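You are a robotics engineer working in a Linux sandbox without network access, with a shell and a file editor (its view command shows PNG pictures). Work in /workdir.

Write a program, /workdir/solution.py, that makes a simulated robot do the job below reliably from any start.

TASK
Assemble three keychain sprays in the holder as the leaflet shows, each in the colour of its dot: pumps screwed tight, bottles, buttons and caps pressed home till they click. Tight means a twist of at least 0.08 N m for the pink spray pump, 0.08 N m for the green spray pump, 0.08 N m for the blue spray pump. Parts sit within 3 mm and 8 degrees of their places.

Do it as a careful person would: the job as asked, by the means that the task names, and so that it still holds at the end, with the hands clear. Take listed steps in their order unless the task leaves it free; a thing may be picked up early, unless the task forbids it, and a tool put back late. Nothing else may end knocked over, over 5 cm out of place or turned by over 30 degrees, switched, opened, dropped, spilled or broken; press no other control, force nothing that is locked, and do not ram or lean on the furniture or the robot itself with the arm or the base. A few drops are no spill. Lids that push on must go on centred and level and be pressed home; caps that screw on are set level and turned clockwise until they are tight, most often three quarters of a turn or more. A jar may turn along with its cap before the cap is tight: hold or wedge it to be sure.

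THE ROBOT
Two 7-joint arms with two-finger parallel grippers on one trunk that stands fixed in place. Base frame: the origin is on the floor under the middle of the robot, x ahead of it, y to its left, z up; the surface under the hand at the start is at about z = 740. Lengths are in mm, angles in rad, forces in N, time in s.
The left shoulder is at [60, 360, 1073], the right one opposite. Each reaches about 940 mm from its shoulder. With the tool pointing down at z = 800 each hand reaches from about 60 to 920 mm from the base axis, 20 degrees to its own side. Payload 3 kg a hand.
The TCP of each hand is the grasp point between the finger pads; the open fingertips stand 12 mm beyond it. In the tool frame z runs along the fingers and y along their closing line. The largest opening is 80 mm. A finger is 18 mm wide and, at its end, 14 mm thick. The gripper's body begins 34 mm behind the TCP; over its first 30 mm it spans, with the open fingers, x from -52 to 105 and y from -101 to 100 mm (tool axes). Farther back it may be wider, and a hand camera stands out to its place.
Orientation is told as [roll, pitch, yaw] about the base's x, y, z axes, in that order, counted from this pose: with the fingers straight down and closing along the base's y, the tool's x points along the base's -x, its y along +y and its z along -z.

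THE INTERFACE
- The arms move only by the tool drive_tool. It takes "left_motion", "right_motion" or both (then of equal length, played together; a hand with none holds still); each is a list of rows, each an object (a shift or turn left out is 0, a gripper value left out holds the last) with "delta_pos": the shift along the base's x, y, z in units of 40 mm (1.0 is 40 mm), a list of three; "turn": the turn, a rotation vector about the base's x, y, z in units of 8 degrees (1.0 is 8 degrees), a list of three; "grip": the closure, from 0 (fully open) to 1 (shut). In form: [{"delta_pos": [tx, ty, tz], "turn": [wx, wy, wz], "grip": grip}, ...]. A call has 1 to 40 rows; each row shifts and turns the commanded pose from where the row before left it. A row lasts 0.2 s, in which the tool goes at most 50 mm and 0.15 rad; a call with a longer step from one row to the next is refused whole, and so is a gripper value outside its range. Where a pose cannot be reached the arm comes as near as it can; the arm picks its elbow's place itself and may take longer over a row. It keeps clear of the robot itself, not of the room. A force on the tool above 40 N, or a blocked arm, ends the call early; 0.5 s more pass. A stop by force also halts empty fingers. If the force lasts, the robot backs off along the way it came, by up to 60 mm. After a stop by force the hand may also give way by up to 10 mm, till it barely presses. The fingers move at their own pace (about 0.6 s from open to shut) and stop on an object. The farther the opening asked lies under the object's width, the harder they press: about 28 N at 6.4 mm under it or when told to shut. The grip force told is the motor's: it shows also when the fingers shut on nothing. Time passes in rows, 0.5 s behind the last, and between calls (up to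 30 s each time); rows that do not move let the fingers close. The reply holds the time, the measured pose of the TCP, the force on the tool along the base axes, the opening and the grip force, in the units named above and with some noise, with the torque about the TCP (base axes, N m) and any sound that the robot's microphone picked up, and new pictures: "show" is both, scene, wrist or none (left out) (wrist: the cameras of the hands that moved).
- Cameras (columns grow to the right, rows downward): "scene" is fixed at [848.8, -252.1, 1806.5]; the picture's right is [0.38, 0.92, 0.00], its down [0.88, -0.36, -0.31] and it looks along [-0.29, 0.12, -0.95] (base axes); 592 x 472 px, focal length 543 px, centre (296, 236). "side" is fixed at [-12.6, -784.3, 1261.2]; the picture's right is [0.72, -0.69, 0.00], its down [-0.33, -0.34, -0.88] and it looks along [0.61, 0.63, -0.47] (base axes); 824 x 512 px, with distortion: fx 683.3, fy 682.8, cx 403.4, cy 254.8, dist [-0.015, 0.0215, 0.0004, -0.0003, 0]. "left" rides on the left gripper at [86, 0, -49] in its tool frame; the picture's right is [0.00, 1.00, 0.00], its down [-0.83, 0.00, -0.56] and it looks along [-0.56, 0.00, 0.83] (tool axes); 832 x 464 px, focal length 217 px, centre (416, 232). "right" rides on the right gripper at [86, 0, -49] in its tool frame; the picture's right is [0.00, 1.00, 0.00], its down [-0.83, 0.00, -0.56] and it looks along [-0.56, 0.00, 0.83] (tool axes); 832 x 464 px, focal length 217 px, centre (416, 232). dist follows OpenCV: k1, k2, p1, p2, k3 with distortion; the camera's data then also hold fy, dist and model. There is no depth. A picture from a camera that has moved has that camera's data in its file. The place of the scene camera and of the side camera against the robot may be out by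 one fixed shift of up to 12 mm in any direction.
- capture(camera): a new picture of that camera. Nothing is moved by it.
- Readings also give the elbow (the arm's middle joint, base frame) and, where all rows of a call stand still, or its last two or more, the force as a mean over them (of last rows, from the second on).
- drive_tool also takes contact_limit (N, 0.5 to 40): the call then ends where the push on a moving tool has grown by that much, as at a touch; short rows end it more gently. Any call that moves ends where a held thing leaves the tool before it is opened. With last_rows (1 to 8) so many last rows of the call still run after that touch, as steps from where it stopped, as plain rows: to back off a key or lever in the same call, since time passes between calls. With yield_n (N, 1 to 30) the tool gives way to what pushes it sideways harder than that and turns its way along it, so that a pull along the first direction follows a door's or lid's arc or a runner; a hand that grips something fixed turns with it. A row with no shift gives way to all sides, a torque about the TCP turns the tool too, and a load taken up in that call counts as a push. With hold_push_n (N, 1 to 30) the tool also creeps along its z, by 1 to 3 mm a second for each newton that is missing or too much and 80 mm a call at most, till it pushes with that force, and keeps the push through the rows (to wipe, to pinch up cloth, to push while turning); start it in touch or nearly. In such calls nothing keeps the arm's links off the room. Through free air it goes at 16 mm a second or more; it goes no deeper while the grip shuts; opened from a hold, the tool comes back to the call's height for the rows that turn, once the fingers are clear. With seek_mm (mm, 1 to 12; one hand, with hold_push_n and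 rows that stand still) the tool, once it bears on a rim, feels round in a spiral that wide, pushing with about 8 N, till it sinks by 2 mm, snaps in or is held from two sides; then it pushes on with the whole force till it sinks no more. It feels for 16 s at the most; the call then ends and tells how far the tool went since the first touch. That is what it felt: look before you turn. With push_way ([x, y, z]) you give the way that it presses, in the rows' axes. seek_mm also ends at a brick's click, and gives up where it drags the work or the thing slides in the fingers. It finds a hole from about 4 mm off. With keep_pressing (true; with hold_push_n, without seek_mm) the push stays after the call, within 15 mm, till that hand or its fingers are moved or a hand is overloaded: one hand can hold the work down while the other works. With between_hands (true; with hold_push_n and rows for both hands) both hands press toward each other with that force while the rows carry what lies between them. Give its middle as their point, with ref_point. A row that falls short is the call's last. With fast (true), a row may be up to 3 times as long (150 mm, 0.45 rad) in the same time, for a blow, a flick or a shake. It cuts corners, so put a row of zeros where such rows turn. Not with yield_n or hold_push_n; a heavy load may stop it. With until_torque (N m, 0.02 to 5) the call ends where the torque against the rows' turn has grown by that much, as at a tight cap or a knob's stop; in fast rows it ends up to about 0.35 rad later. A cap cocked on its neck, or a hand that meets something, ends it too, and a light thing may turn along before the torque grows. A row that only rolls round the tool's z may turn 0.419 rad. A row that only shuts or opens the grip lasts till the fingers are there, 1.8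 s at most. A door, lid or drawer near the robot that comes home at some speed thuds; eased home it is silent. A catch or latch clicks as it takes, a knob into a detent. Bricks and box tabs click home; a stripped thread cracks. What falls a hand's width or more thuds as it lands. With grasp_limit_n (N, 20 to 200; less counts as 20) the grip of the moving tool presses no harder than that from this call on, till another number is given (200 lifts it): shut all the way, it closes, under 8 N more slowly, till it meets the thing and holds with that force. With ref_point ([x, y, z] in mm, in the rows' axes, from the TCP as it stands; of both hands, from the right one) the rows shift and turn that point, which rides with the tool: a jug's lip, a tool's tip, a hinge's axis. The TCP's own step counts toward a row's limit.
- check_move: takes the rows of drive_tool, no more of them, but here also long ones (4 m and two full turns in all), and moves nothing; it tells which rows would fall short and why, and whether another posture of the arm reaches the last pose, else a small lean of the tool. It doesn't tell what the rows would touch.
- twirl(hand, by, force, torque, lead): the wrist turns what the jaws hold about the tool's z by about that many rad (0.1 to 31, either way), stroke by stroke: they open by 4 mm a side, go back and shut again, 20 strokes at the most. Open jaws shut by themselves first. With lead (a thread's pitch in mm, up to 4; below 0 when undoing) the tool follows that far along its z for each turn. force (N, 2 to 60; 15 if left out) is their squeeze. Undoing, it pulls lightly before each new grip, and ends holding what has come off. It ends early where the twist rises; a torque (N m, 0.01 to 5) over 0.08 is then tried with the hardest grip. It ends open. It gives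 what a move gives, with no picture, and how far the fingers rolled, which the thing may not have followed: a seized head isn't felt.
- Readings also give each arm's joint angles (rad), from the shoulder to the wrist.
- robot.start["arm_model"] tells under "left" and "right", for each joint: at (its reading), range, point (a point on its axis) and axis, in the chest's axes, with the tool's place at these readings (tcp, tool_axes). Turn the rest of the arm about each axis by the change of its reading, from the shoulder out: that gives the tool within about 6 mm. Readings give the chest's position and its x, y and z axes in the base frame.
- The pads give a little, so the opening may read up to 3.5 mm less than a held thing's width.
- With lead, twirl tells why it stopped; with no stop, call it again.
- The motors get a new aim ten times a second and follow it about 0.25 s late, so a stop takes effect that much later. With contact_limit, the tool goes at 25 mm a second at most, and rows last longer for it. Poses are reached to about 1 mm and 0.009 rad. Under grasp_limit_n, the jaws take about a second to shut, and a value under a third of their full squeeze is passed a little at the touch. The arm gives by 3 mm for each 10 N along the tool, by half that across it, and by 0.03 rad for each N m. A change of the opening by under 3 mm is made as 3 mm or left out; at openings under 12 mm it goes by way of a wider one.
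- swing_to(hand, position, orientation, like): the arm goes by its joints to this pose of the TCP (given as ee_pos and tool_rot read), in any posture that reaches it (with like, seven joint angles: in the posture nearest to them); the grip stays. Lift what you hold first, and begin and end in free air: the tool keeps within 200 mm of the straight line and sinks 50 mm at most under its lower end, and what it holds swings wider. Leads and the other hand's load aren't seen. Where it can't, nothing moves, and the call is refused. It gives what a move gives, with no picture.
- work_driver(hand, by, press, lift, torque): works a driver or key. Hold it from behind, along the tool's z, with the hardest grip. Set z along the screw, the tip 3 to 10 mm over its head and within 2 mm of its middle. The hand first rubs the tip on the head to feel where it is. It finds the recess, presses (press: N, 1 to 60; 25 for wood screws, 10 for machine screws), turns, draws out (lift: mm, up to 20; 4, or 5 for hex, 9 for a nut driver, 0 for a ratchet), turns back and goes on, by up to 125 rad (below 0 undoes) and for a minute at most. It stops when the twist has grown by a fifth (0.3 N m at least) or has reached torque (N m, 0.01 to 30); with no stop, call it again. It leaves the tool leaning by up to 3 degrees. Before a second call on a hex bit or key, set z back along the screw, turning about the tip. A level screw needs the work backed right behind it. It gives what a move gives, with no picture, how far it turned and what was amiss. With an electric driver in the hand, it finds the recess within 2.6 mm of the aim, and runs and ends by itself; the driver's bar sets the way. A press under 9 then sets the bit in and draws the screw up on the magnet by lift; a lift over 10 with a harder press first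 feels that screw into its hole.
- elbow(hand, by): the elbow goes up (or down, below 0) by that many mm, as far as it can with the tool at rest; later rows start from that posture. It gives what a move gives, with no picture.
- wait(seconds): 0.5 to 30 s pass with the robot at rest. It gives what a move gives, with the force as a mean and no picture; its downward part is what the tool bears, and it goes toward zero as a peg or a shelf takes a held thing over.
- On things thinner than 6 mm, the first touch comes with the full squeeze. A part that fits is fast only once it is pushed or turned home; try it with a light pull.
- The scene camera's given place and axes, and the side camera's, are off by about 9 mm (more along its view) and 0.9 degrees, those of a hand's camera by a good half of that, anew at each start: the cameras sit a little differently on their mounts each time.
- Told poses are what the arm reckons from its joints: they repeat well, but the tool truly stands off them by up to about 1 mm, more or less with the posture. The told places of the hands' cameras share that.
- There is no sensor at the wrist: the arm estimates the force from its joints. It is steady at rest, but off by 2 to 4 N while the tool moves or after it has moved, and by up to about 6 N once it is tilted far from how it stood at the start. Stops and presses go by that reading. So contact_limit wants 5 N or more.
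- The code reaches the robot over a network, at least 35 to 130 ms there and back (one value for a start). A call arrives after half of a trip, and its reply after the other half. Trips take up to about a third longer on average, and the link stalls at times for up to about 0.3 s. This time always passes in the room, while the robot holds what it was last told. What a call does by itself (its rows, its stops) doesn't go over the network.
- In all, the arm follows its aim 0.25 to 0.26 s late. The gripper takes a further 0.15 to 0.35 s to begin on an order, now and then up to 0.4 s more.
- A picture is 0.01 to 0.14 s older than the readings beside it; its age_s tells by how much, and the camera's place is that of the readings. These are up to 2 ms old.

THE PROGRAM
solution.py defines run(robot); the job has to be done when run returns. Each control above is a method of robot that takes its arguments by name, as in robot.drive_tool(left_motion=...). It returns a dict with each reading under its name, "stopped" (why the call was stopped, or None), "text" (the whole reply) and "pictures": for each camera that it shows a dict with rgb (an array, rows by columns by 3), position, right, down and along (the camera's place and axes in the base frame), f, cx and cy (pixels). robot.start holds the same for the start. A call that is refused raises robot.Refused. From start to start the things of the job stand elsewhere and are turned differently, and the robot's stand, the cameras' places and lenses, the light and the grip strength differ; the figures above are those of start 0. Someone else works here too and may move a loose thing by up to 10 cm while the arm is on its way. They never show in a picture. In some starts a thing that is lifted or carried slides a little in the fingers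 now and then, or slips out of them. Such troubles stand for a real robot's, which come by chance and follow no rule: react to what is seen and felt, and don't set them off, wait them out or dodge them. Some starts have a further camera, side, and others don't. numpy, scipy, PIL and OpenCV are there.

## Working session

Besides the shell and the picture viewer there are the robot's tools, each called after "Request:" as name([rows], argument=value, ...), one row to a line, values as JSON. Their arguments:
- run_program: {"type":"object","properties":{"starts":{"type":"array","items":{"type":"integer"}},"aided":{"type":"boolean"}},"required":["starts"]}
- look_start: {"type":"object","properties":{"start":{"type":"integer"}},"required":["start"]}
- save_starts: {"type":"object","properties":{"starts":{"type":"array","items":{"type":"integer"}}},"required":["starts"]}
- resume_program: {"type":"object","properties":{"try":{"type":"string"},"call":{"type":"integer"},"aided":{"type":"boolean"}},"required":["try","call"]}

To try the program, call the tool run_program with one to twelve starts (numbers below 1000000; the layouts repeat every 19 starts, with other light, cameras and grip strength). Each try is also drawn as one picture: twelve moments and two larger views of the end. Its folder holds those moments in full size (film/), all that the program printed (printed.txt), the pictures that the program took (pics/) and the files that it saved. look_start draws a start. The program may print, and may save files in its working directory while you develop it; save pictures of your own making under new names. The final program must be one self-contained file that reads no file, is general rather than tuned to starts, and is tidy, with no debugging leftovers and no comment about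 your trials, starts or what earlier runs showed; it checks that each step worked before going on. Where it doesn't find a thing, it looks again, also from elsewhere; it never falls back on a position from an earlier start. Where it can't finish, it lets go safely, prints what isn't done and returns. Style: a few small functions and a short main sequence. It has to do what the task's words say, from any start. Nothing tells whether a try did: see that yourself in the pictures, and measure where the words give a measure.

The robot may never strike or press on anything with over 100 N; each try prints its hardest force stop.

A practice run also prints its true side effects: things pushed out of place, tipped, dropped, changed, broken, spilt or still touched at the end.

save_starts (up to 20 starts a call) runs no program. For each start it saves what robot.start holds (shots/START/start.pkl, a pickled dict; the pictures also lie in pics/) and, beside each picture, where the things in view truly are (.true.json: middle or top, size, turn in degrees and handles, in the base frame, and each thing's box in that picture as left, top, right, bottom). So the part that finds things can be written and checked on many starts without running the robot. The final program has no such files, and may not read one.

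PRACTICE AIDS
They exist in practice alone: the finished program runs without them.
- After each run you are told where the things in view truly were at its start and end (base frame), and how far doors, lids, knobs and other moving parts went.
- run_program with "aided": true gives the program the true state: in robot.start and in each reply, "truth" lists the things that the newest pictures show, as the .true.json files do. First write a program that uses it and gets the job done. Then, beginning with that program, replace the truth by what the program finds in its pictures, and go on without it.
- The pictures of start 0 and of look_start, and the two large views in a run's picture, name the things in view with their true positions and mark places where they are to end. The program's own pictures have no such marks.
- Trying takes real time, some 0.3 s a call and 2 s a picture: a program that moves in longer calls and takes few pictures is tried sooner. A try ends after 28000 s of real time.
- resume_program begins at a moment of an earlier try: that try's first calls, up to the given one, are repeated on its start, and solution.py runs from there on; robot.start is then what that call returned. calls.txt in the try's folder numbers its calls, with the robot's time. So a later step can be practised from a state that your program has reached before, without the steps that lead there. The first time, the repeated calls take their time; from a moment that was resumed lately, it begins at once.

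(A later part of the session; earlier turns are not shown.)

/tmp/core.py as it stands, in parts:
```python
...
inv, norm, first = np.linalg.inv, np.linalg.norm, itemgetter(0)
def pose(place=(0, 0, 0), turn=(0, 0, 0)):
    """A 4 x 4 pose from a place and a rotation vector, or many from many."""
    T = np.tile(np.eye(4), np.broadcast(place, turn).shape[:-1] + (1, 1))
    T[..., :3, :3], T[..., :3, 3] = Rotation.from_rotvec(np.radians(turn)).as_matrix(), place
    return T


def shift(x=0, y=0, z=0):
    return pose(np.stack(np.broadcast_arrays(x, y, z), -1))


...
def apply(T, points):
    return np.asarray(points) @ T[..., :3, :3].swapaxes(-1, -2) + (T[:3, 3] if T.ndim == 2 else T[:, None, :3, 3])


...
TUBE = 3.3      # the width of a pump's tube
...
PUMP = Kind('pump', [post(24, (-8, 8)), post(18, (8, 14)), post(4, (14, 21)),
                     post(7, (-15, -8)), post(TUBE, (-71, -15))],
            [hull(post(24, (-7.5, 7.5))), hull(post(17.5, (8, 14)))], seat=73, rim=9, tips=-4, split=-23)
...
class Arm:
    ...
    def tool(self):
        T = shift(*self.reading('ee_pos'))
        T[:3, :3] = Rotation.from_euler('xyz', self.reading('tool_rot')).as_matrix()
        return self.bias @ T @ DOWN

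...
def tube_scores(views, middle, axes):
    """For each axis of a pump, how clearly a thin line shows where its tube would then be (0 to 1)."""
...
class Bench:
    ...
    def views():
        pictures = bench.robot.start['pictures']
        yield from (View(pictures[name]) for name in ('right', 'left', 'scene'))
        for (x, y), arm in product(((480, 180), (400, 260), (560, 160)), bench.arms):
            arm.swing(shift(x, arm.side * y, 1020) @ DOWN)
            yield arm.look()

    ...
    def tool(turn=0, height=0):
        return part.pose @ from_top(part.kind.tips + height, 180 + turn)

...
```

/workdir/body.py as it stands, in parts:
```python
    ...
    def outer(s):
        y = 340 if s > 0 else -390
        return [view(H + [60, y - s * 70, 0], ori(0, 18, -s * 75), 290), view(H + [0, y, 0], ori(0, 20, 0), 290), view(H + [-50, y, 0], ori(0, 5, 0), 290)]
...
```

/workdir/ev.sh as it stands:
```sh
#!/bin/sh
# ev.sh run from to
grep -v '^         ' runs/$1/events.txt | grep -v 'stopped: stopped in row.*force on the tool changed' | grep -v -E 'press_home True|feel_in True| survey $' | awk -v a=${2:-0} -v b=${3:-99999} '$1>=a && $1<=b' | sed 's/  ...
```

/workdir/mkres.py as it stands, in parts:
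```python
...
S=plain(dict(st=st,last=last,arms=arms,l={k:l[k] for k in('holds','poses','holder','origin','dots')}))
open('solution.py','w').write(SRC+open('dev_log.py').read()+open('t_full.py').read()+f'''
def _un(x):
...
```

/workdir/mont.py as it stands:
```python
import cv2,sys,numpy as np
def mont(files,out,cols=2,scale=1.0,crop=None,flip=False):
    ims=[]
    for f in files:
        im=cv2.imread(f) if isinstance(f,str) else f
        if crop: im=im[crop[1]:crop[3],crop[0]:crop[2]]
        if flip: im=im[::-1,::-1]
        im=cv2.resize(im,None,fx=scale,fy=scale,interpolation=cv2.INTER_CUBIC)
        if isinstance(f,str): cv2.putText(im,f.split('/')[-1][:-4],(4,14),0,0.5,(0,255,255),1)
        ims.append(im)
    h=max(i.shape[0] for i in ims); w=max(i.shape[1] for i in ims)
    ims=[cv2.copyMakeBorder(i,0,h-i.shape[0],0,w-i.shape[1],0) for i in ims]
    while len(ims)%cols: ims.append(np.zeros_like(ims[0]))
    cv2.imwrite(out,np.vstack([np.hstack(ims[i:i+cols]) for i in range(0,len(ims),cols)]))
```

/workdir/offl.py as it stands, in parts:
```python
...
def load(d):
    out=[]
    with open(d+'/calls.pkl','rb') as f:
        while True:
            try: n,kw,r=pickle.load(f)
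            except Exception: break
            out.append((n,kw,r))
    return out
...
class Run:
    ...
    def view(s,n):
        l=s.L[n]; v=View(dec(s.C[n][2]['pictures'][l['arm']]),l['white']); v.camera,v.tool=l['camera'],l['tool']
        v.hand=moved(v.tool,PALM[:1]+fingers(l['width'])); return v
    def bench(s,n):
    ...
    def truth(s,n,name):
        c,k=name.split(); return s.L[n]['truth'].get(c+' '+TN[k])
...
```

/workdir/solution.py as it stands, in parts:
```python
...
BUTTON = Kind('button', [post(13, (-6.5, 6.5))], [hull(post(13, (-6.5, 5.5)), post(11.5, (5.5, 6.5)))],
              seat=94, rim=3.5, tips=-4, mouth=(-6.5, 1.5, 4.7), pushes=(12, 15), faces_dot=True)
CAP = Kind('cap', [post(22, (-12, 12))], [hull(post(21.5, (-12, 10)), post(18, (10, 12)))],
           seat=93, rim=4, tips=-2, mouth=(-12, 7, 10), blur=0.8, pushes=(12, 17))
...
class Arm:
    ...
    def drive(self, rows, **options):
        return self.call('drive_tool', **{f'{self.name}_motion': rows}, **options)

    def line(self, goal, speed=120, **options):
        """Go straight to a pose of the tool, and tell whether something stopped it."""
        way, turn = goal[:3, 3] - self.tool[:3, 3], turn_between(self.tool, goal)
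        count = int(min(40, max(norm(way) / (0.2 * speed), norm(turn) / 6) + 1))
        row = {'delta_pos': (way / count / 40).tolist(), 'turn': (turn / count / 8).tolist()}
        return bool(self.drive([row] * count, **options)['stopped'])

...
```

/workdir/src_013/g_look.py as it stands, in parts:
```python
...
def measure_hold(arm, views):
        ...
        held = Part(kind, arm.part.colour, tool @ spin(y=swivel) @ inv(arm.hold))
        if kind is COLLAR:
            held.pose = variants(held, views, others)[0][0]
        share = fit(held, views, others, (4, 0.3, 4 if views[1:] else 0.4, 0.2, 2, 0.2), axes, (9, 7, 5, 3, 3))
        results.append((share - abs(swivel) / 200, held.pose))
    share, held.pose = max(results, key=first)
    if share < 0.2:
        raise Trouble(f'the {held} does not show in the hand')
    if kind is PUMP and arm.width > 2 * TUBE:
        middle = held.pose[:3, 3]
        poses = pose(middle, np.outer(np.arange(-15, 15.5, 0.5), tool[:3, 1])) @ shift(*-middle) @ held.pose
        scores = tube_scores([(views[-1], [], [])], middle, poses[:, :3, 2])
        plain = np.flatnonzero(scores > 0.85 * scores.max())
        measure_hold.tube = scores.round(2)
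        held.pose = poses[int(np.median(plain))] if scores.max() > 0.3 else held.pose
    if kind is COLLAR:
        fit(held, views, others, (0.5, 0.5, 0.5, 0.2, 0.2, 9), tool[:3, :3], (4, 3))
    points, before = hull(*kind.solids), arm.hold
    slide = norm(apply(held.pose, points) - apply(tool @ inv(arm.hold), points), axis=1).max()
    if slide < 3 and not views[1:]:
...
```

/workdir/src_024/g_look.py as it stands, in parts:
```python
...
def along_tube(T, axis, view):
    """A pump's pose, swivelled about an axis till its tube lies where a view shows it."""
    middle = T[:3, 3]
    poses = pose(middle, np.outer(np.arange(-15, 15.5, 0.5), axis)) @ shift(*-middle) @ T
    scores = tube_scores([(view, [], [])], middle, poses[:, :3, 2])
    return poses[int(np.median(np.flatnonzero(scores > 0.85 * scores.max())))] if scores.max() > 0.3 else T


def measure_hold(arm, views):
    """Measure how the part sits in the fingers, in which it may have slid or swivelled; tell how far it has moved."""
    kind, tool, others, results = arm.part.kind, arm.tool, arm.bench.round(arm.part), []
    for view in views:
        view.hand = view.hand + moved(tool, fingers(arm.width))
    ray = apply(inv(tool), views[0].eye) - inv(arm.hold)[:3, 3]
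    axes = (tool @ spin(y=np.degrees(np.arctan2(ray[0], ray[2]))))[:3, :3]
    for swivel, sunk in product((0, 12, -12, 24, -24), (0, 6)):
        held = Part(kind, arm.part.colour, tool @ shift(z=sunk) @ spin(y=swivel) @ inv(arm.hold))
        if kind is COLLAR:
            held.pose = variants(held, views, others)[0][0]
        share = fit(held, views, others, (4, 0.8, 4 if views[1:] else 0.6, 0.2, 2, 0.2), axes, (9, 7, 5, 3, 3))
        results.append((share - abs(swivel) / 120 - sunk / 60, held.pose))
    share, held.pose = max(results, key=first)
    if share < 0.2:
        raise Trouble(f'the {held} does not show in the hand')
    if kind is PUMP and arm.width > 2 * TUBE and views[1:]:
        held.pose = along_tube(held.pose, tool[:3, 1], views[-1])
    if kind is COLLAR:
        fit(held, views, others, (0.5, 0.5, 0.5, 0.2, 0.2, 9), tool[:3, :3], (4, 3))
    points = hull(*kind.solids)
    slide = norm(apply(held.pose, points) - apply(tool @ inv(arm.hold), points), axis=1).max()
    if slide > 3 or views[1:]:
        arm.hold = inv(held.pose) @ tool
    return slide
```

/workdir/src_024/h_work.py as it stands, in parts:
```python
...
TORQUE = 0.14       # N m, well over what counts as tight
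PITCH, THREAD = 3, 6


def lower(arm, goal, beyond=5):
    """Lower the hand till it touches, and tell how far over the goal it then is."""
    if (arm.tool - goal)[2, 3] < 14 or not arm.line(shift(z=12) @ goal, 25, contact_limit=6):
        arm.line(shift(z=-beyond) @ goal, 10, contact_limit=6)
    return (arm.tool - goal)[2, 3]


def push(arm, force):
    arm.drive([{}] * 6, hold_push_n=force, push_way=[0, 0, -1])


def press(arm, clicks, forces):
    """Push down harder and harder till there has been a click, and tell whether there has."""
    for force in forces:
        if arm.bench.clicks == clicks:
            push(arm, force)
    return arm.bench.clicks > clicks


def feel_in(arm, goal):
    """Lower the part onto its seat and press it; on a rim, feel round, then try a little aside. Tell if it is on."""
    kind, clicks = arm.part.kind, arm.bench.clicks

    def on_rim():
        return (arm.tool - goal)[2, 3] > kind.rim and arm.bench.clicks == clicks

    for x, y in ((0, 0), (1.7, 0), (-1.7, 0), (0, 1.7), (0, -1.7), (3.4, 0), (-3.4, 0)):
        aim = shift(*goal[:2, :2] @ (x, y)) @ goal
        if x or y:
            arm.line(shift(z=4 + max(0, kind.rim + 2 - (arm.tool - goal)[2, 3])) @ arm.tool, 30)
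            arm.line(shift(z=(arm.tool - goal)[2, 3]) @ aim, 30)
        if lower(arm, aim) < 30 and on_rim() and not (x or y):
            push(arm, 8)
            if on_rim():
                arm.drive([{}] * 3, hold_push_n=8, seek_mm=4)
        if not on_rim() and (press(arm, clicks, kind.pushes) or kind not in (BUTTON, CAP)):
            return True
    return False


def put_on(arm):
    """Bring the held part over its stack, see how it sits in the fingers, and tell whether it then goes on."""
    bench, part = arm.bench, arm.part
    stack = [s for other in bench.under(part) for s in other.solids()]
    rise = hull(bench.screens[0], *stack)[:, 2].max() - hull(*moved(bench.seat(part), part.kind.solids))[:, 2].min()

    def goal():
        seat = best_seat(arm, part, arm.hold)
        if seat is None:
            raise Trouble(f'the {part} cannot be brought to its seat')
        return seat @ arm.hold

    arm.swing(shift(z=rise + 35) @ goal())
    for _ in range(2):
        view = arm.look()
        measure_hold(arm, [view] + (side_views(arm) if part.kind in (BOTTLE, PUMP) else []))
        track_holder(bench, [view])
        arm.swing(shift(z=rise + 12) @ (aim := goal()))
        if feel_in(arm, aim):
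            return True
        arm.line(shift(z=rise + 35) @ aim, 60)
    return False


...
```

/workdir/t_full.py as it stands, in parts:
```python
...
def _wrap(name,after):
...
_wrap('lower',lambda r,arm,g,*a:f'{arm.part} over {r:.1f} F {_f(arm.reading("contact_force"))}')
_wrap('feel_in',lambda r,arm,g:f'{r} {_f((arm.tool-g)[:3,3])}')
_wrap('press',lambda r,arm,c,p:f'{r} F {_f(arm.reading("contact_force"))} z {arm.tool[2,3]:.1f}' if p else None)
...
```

```bash
cd /workdir; export OMP_NUM_THREADS=1 OPENBLAS_NUM_THREADS=1; ls runs | tail -60 | tr '\n' ' '; df -h /workdir | tail -1
cat > t58.py <<'E'
from offl import *
import os
ims=[]
for d in sorted(glob.glob('runs/'+sys.argv[1]+'_*')):
    if not os.path.exists(d+'/looks.pkl'): continue
    R=Run(d)
    for n,l in R.L.items():
        a=l['arm']; name,hold,tool,w=l['holds'][a]
        if l['tags'][0]=='put_on' and 'pump' in name:
            v=R.view(n); nx=[k for k in R.L if k>n and R.L[k]['tags'][0]!='view_from']
            if not nx: continue
            h2=R.L[min(nx)]['holds'][a][1]
            # hold after measuring is logged at next look (part may be released)
            T=tool@inv(h2); m=T[:3,3]
            A=np.arange(-15,15.5,.5)
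            poses=pose(m,np.outer(A,tool[:3,0]))@shift(*-m)@T
            sc=tube_scores([(v,[],[])],m,poses[:,:3,2])
            k=int(np.median(np.flatnonzero(sc>.85*sc.max())))
            t=R.truth(n,name)
            e=apply(inv(tool),t['centre'])-apply(inv(tool),apply(T,(0,0,-25))) if t else None
            print(d[5:],n,name,a,'w',w,'tilt',A[k],'sc %.2f'%sc.max(),'wid',(sc>.85*sc.max()).sum(),'truth-e',e, t and t.get('tilt'))
E
python t58.py 024
```

```text
013_start34 013_start35 014_start38 014_start39 014_start42 014_start45 014_start48 014_start53 014_start54 014_start56 015_start59 015_start60 015_start61 015_start62 015_start63 015_start65 015_start66 015_start68 015_start69 015_start70 015_start71 015_start74 016_start59 017_start76 017_start77 017_start83 017_start86 017_start90 017_start91 017_start92 017_start94 018_start100 018_start101 018_start103 018_start104 018_start106 018_start107 018_start108 018_start111 018_start112 018_start97 018_start98 018_start99 019_start100 020_start100 021_start99 022_start99 023_start108 024_start114 024_start115 024_start118 024_start119 024_start120 024_start121 024_start124 024_start129 024_start130 024_start131 024_start132 024_start150 /dev/vda        252G   16G   66G  19% /
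024_start114 507 pink pump left w 23.0 tilt 0.0 sc 0.64 wid 12 truth-e [ 1.04  0.11 -2.98] 0
024_start114 561 green pump left w 23.4 tilt 0.0 sc 0.63 wid 12 truth-e [ 2.67 -0.25 -2.39] 0
024_start114 617 blue pump left w 22.7 tilt 0.5 sc 0.63 wid 11 truth-e [ 1.24 -0.23 -1.92] 0
024_start115 484 pink pump left w 23.2 tilt 0.0 sc 0.60 wid 11 truth-e [-0.12  0.29 -3.85] 0
024_start115 541 green pump left w 23.0 tilt 0.5 sc 0.60 wid 12 truth-e [-0.61 -0.4  -3.02] 0
024_start115 592 blue pump left w 23.4 tilt -0.5 sc 0.61 wid 12 truth-e [ 0.36 -0.15 -3.35] 0
024_start118 515 pink pump left w 23.1 tilt -1.0 sc 0.51 wid 9 truth-e [ 0.97 -0.31 -3.23] 1
024_start118 567 green pump left w 23.4 tilt 0.5 sc 0.63 wid 9 truth-e [ 0.32 -0.54 -3.47] 0
024_start118 622 blue pump right w 23.4 tilt 2.5 sc 0.60 wid 11 truth-e [ 1.76 -0.37 -1.38] 2
024_start119 442 pink pump left w 22.6 tilt -1.0 sc 0.51 wid 7 truth-e [ 1.32  0.26 -2.55] 0
024_start119 494 green pump left w 23.4 tilt -2.0 sc 0.54 wid 10 truth-e [ 1.79  1.67 -2.05] 2
024_start119 546 blue pump left w 23.0 tilt -2.0 sc 0.60 wid 10 truth-e [ 1.29  1.24 -2.92] 1
024_start120 521 pink pump left w 22.5 tilt 1.0 sc 0.64 wid 11 truth-e [ 0.38 -0.19 -2.1 ] 0
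024_start120 580 green pump left w 22.8 tilt 1.5 sc 0.62 wid 11 truth-e [ 0.49 -0.94 -2.89] 1
024_start120 636 blue pump left w 23.0 tilt 0.0 sc 0.64 wid 11 truth-e [ 0.72  0.44 -1.61] 1
024_start121 420 pink pump left w 23.3 tilt 0.5 sc 0.63 wid 12 truth-e [ 1.09 -1.03 -2.68] 0
024_start121 482 green pump left w 23.2 tilt 0.5 sc 0.61 wid 11 truth-e [ 0.37  0.06 -2.57] 0
024_start121 537 blue pump left w 22.6 tilt -1.0 sc 0.62 wid 12 truth-e [ 1.27  0.   -2.06] 1
024_start124 713 pink pump left w 22.7 tilt -0.5 sc 0.64 wid 12 truth-e [ 0.55 -0.25 -2.32] 1
024_start124 769 green pump left w 23.0 tilt 0.0 sc 0.54 wid 5 truth-e [-0.48 -0.38 -2.36] 0
024_start124 824 blue pump left w 23.2 tilt -1.5 sc 0.63 wid 11 truth-e [ 0.52  0.86 -2.5 ] 2
024_start129 485 pink pump left w 22.6 tilt -1.0 sc 0.59 wid 10 truth-e [ 0.87 -0.2  -1.33] 2
024_start129 540 green pump left w 23.1 tilt -1.0 sc 0.53 wid 10 truth-e [ 0.88  1.34 -2.17] 1
024_start129 593 blue pump left w 23.1 tilt 0.5 sc 0.60 wid 12 truth-e [ 2.21 -0.28 -2.53] 0
024_start130 492 pink pump left w 22.9 tilt 0.5 sc 0.50 wid 8 truth-e [-0.41  0.27 -2.17] 1
024_start130 583 blue pump left w 23.2 tilt -0.5 sc 0.57 wid 8 truth-e [ 0.6  -0.57 -3.59] 1
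024_start130 662 green pump left w 22.6 tilt -1.0 sc 0.59 wid 11 truth-e [ 0.95  0.92 -2.76] 2
024_start131 642 pink pump left w 23.2 tilt 1.0 sc 0.55 wid 12 truth-e [ 1.02 -0.61 -2.1 ] 0
024_start131 696 green pump right w 22.9 tilt 2.0 sc 0.58 wid 8 truth-e [ 0.61  0.43 -4.35] 2
024_start131 745 blue pump left w 23.2 tilt 1.0 sc 0.62 wid 11 truth-e [ 0.79 -1.39 -2.07] 0
024_start132 458 pink pump left w 23.4 tilt -1.0 sc 0.62 wid 9 truth-e [ 1.65  0.41 -2.02] 1
024_start132 521 green pump left w 22.7 tilt 1.0 sc 0.57 wid 11 truth-e [-0.03 -0.52 -1.78] 0
024_start132 581 blue pump left w 23.4 tilt 2.5 sc 0.63 wid 10 truth-e [ 0.93 -1.14 -2.64] 2
024_start150 512 pink pump left w 23.1 tilt -0.5 sc 0.60 wid 12 truth-e [ 1.97  0.56 -4.02] 0
024_start150 565 green pump right w 23.1 tilt 0.0 sc 0.56 wid 11 truth-e [ 0.45  0.43 -3.56] 1
024_start150 619 blue pump left w 23.4 tilt -3.5 sc 0.58 wid 11 truth-e [ 3.08  2.59 -2.93] 4
024_start150 647 blue pump left w 23.3 tilt -3.0 sc 0.63 wid 12 truth-e [ 2.17  2.63 -3.3 ] 5
```

```bash
cd /workdir; export OMP_NUM_THREADS=1 OPENBLAS_NUM_THREADS=1; python - <<'E'
import re
p='src/g_look.py'; s=open(p).read()
s=s.replace("""    if kind is PUMP and arm.width > 2 * TUBE and views[1:]:
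        held.pose = along_tube(held.pose, tool[:3, 1], views[-1])
""","""    if kind is PUMP and arm.width > 2 * TUBE:
        for axis, view in zip(tool[:3, :2].T, views):
            held.pose = along_tube(held.pose, axis, view)
""")
open(p,'w').write(s)
E
cat t56.py; python t56.py 024 2>&1 | tail -40
```

```text
from offl import *
for d in sorted(glob.glob('runs/'+sys.argv[1]+'*')):
    C=load(d)
    for i,(n,kw,r) in enumerate(C):
        if 'refused' in r or n in('capture','start'): continue
        h=kw.get('hand') or ('left' if 'left_motion' in kw else 'right'); F=norm(r[h+'_contact_force'])
        hard=r['stopped'] and 'contact_limit' not in kw and n!='twirl' and 'seek_mm' not in kw
        if hard or (F>11 and 'hold_push_n' not in kw): print(d[5:],i,n,h,np.round(r[h+'_contact_force']),(r['stopped'] or '')[:90])
024_start124 397 drive_tool right [-1. -1.  6.] stopped in row 3 (right hand): the force on the tool passed its limit at 40 N (the reading
```

```bash
cd /workdir; export OMP_NUM_THREADS=1 OPENBLAS_NUM_THREADS=1; ./ev.sh 024_start124 375 410 | uniq; python cl.py 024_start124 390 402; grep -n "40 N\|limit" runs/024_start129/events.txt | head; grep -i "hardest\|40 N" runs/024_start129/calls.txt | head
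```

```text
 375 608 measure_hold blue bottle left slide 1.9 d(tool) [1.2 -0.7 -1.1] [-0.0 0.4 -0.0] err [0.1 -0.4 0.1] tilt 45/46 
 383 622 hand_over blue bottle to right w 32.5 
 392 635 measure_hold blue bottle right slide 1.7 d(tool) [-0.8 0.0 -1.2] [0.1 0.7 -0.0] err [0.4 0.4 -0.7] tilt 1/1 
 395 640 lower blue bottle over 0.9 F [-0.9 0.8 3.6] 
 397 642 heard: snap
 397 642 stopped: stopped in row 3 (right hand): the force on the tool passed its limit 
 397 643 press True F [-1.2 -0.7 5.7] z 813.5 
 399 644 clings blue bottle True 
 404 649 clings blue bottle False 
 406 650 fit_part DONE blue bottle err [-0.4 -0.1 0.1] tilt 0/0 
390 capture left
391 swing l to [559 270 992] [-6 -14 -36] -> [558.8 270 991.8] [-6 -14 -36] F[2 -0 -1] w79.5
392 swing l to [400 426 1040] [0 -0 0] -> [399.6 425.4 1039.4] [-0 0 0] F[2 -2 -0] w79.5
393 swing r to [691 -72 845] [-0 1 0] -> [690.8 -71.7 846.2] [-0 1 0] F[1 0 1] w33.6
394 drive r 5r [0.4 -0.6 -20.2] contact=6 -> [691.4 -72.7 825.6] [-0 1 0] F[-0 -0 2] w33.6
395 drive r 9r [-0.2 0.4 -16.6] contact=6 -> [692.3 -72.4 814.9] [-0 1 0] F[-1 1 4] w33.6 STOP
396 drive r 6r [0 0 0] hold_pu=18 -> [692.8 -72.2 814.1] [-0 1 0] F[-4 -1 19] w33.6
397 drive r 6r [0 0 0] hold_pu=24 -> [692.6 -72.5 813.7] [-0 1 0] F[-1 -1 6] w33.6 STOPheard: snap
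398 drive r 1r grip 46 grasp_l=200 -> [692.9 -72.5 813.6] [-0 1 0] F[-0 -0 4] w45.4
399 capture right
400 swing r to [693 -72 816] [-0 1 0] -> [692.8 -72.6 815 ] [-0 1 0] F[-0 0 0] w45.4
401 drive r 3r [0.1 0.1 0.6] -> [692.8 -72.4 816.1] [-1 1 -15] F[-1 -0 1] w45.4
402 drive r 6r [0.1 -0.1 -0.5] -> [693.3 -73 816 ] [-0 1 16] F[-0 1 1] w45.4
35: 121    201       stopped: stopped in row 7 (right hand): the force on the tool passed its limit 
```

```bash
cd /workdir; export OMP_NUM_THREADS=1 OPENBLAS_NUM_THREADS=1; ./ev.sh 024_start129 105 135 | uniq; python cl.py 024_start129 115 127; python - <<'E'
from offl import *
C=load('runs/024_start124'); print(C[397][2]['text'][:900])
C=load('runs/024_start129'); print(C[121][2]['text'][:900])
E
```

```text
 106 181 lower pink pump over 0.2 F [-0.2 -0.1 1.7] 
 108 183 set_down right 
 116 196 inspect blue button right 
 121 201 stopped: stopped in row 7 (right hand): the force on the tool passed its limit 
 126 211 take blue button right move cost 1.8 w 12.0 
 131 220 lower blue button over -0.7 F [0.6 -0.3 0.7] 
 135 224 set_down right 
115 swing r to [515 -272 793] [0 -0 -160] -> [515.3 -271.6 792.6] [0 0 -160] F[0 0 2] w79.8
116 capture right
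117 drive r 1r grip 26 grasp_l=200 -> [515.3 -271.8 792.7] [0 0 -160] F[0 0 2] w26.5
118 swing r to [508 -271 801] [-2 5 179] -> [507.9 -271.7 801.6] [-2 5 179] F[1 0 0] w26.5
119 capture right
120 drive r 1r [4 0.3 -12.6] -> [512.1 -271.5 788.8] [-2 5 180] F[-1 0 2] w26.5
121 drive r 7r [2.7 1.1 -32.7] contact=7 -> [515.2 -270.3 757.9] [-2 5 180] F[-1 -0 2] w26.5 STOP
122 drive r 5r [0 0 -8] contact=6 -> [515.1 -270.4 754 ] [-2 5 180] F[-2 0 3] w26.5 STOP
123 drive r 1r [0 0 1] -> [514.9 -270.6 755.1] [-2 5 180] F[-1 0 1] w26.5
124 drive r 1r grip 0 grasp_l=200 -> [514.9 -270.6 755.2] [-2 5 180] F[-1 1 1] w12.0
125 drive r 2r [-1.4 -0.2 14.9] -> [513.1 -270.3 768.7] [-2 5 180] F[0 -0 1] w12.0
126 drive r 11r [0.4 -0.5 51.4] contact=7 -> [513.3 -270.6 820.9] [-2 5 180] F[0 0 -0] w12.0
127 swing r to [538 -273 817] [-0 1 105] -> [538.2 -272.9 817.5] [-0 1 105] F[-0 -0 0] w12.0
time_s: 642.8
left_ee_pos: [400.2, 425.8, 1039.4]
left_tool_rot: [-0.002, 0.002, 0.0]
left_contact_force: [2.4, -0.9, -0.5]
left_mean force: [2.13, -0.89, -0.74]
left_ft_torque: [0.04, 0.13, 0.07]
left_grip_width: 79.5
left_gripper_force: 0.2
left_joint angles: [-0.239, -0.6, 0.047, 2.73, 0.031, 1.014, -0.218]
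left_elbow: [-46.1, 329.9, 1379.9]
right_ee_pos: [692.6, -72.5, 813.7]
right_tool_rot: [-0.005, 0.018, 0.003]
right_contact_force: [-1.2, -0.7, 5.7]
right_mean force: [-3.99, -1.34, 20.62]
right_ft_torque: [-0.03, -0.08, -0.07]
right_grip_width: 33.6
right_gripper_force: 23.8
right_joint angles: [0.501, 0.791, -0.089, 1.573, 0.093, 0.801, 0.37]
right_elbow: [311.2, -230.9, 1237.1]
right joints allow a turn about the tool's z of: [2.094, -4.538]
chest position: [-0.1, 0.1, 1073.0]
chest axes: [[1.0, 0.0, 0.0001], [0.0, 1.0, 0.0], [-0.0001, 0.0, 1.0]]
heard: snap
stops so far: 1, the
time_s: 203.1
left_ee_pos: [400.6, 426.6, 1039.5]
left_tool_rot: [-0.002, 0.0, 0.0]
left_contact_force: [0.9, 0.1, 1.8]
left_ft_torque: [-0.17, 0.11, 0.03]
left_grip_width: 44.7
left_gripper_force: 0.2
left_joint angles: [-0.222, -0.599, 0.028, 2.73, 0.019, 1.011, -0.209]
left_elbow: [-46.9, 334.0, 1379.9]
right_ee_pos: [515.2, -270.3, 757.9]
right_tool_rot: [-0.032, 0.089, 3.138]
right_contact_force: [-0.7, -0.5, 2.5]
right_ft_torque: [-0.24, 0.03, -0.01]
right_grip_width: 26.5
right_gripper_force: 0.1
right_joint angles: [0.119, 0.456, 0.052, 2.524, -0.094, 0.072, -2.882]
right_elbow: [270.7, -331.0, 1321.1]
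right joints allow a turn about the tool's z of: [5.934, -1.571]
chest position: [-0.0, 0.2, 1072.9]
chest axes: [[1.0, 0.0, 0.0], [0.0, 1.0, 0.0], [0.0, 0.0, 1.0]]
stops so far: 1, the hardest at 40 N
stopped in row 7 (right hand): the force on the tool passed its limit at 40 N (t
```

```bash
cd /workdir; export OMP_NUM_THREADS=1 OPENBLAS_NUM_THREADS=1; python - <<'E'
p='src/h_work.py'; s=open(p).read()
old=s[s.index('def feel_in('):s.index('def put_on(')]
new='''def feel_in(arm, goal, rise):
    """Lower the part onto its seat and press it; on a rim, feel round, then try a little aside. Tell if it is on."""
    kind, clicks = arm.part.kind, arm.bench.clicks

    def height():
        return (arm.tool - goal)[2, 3]

    def on_rim():
        return height() > kind.rim and arm.bench.clicks == clicks

    for x, y in ((0, 0), (1.7, 0), (-1.7, 0), (0, 1.7), (0, -1.7), (3.4, 0), (-3.4, 0)):
        aim = shift(*goal[:2, :2] @ (x, y)) @ goal
        if x or y:
            clear = 4 + max(height(), kind.rim + 2, rise * (height() > TUBE_ENTERS))
            arm.line(shift(z=clear - height()) @ arm.tool, 30)
            arm.line(shift(z=clear) @ aim, 30)
        if lower(arm, aim) < TUBE_ENTERS and on_rim() and not (x or y):
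            push(arm, 8)
            if on_rim():
                arm.drive([{}] * 3, hold_push_n=8, seek_mm=4)
        if not on_rim() and (press(arm, clicks, kind.pushes) or kind not in (BUTTON, CAP)):
            return True
    return False


'''
s=s.replace(old,new)
s=s.replace("if feel_in(arm, aim):","if feel_in(arm, aim, rise):")
s=s.replace("PITCH, THREAD = 3, 6\n","PITCH, THREAD = 3, 6\nTUBE_ENTERS = 30    # a pump that stops higher over its seat has not got its tube into the bottle\n")
s=s.replace("not arm.line(shift(z=12) @ goal, 25, contact_limit=6)","not arm.line(shift(z=12) @ goal, 15, contact_limit=6)")
open(p,'w').write(s)
p='t_full.py'; s=open(p).read()
s=s.replace("_wrap('feel_in',lambda r,arm,g:","_wrap('feel_in',lambda r,arm,g,rise:")
open(p,'w').write(s)
E
./mk.sh t_full.py; python lint.py; python -c "import ast;ast.parse(open('solution.py').read())"
```

```text
long calibrate 25
long loose_options 33
long measure_hold 25
unused run 1757
1766 lines; 0 over 120
```

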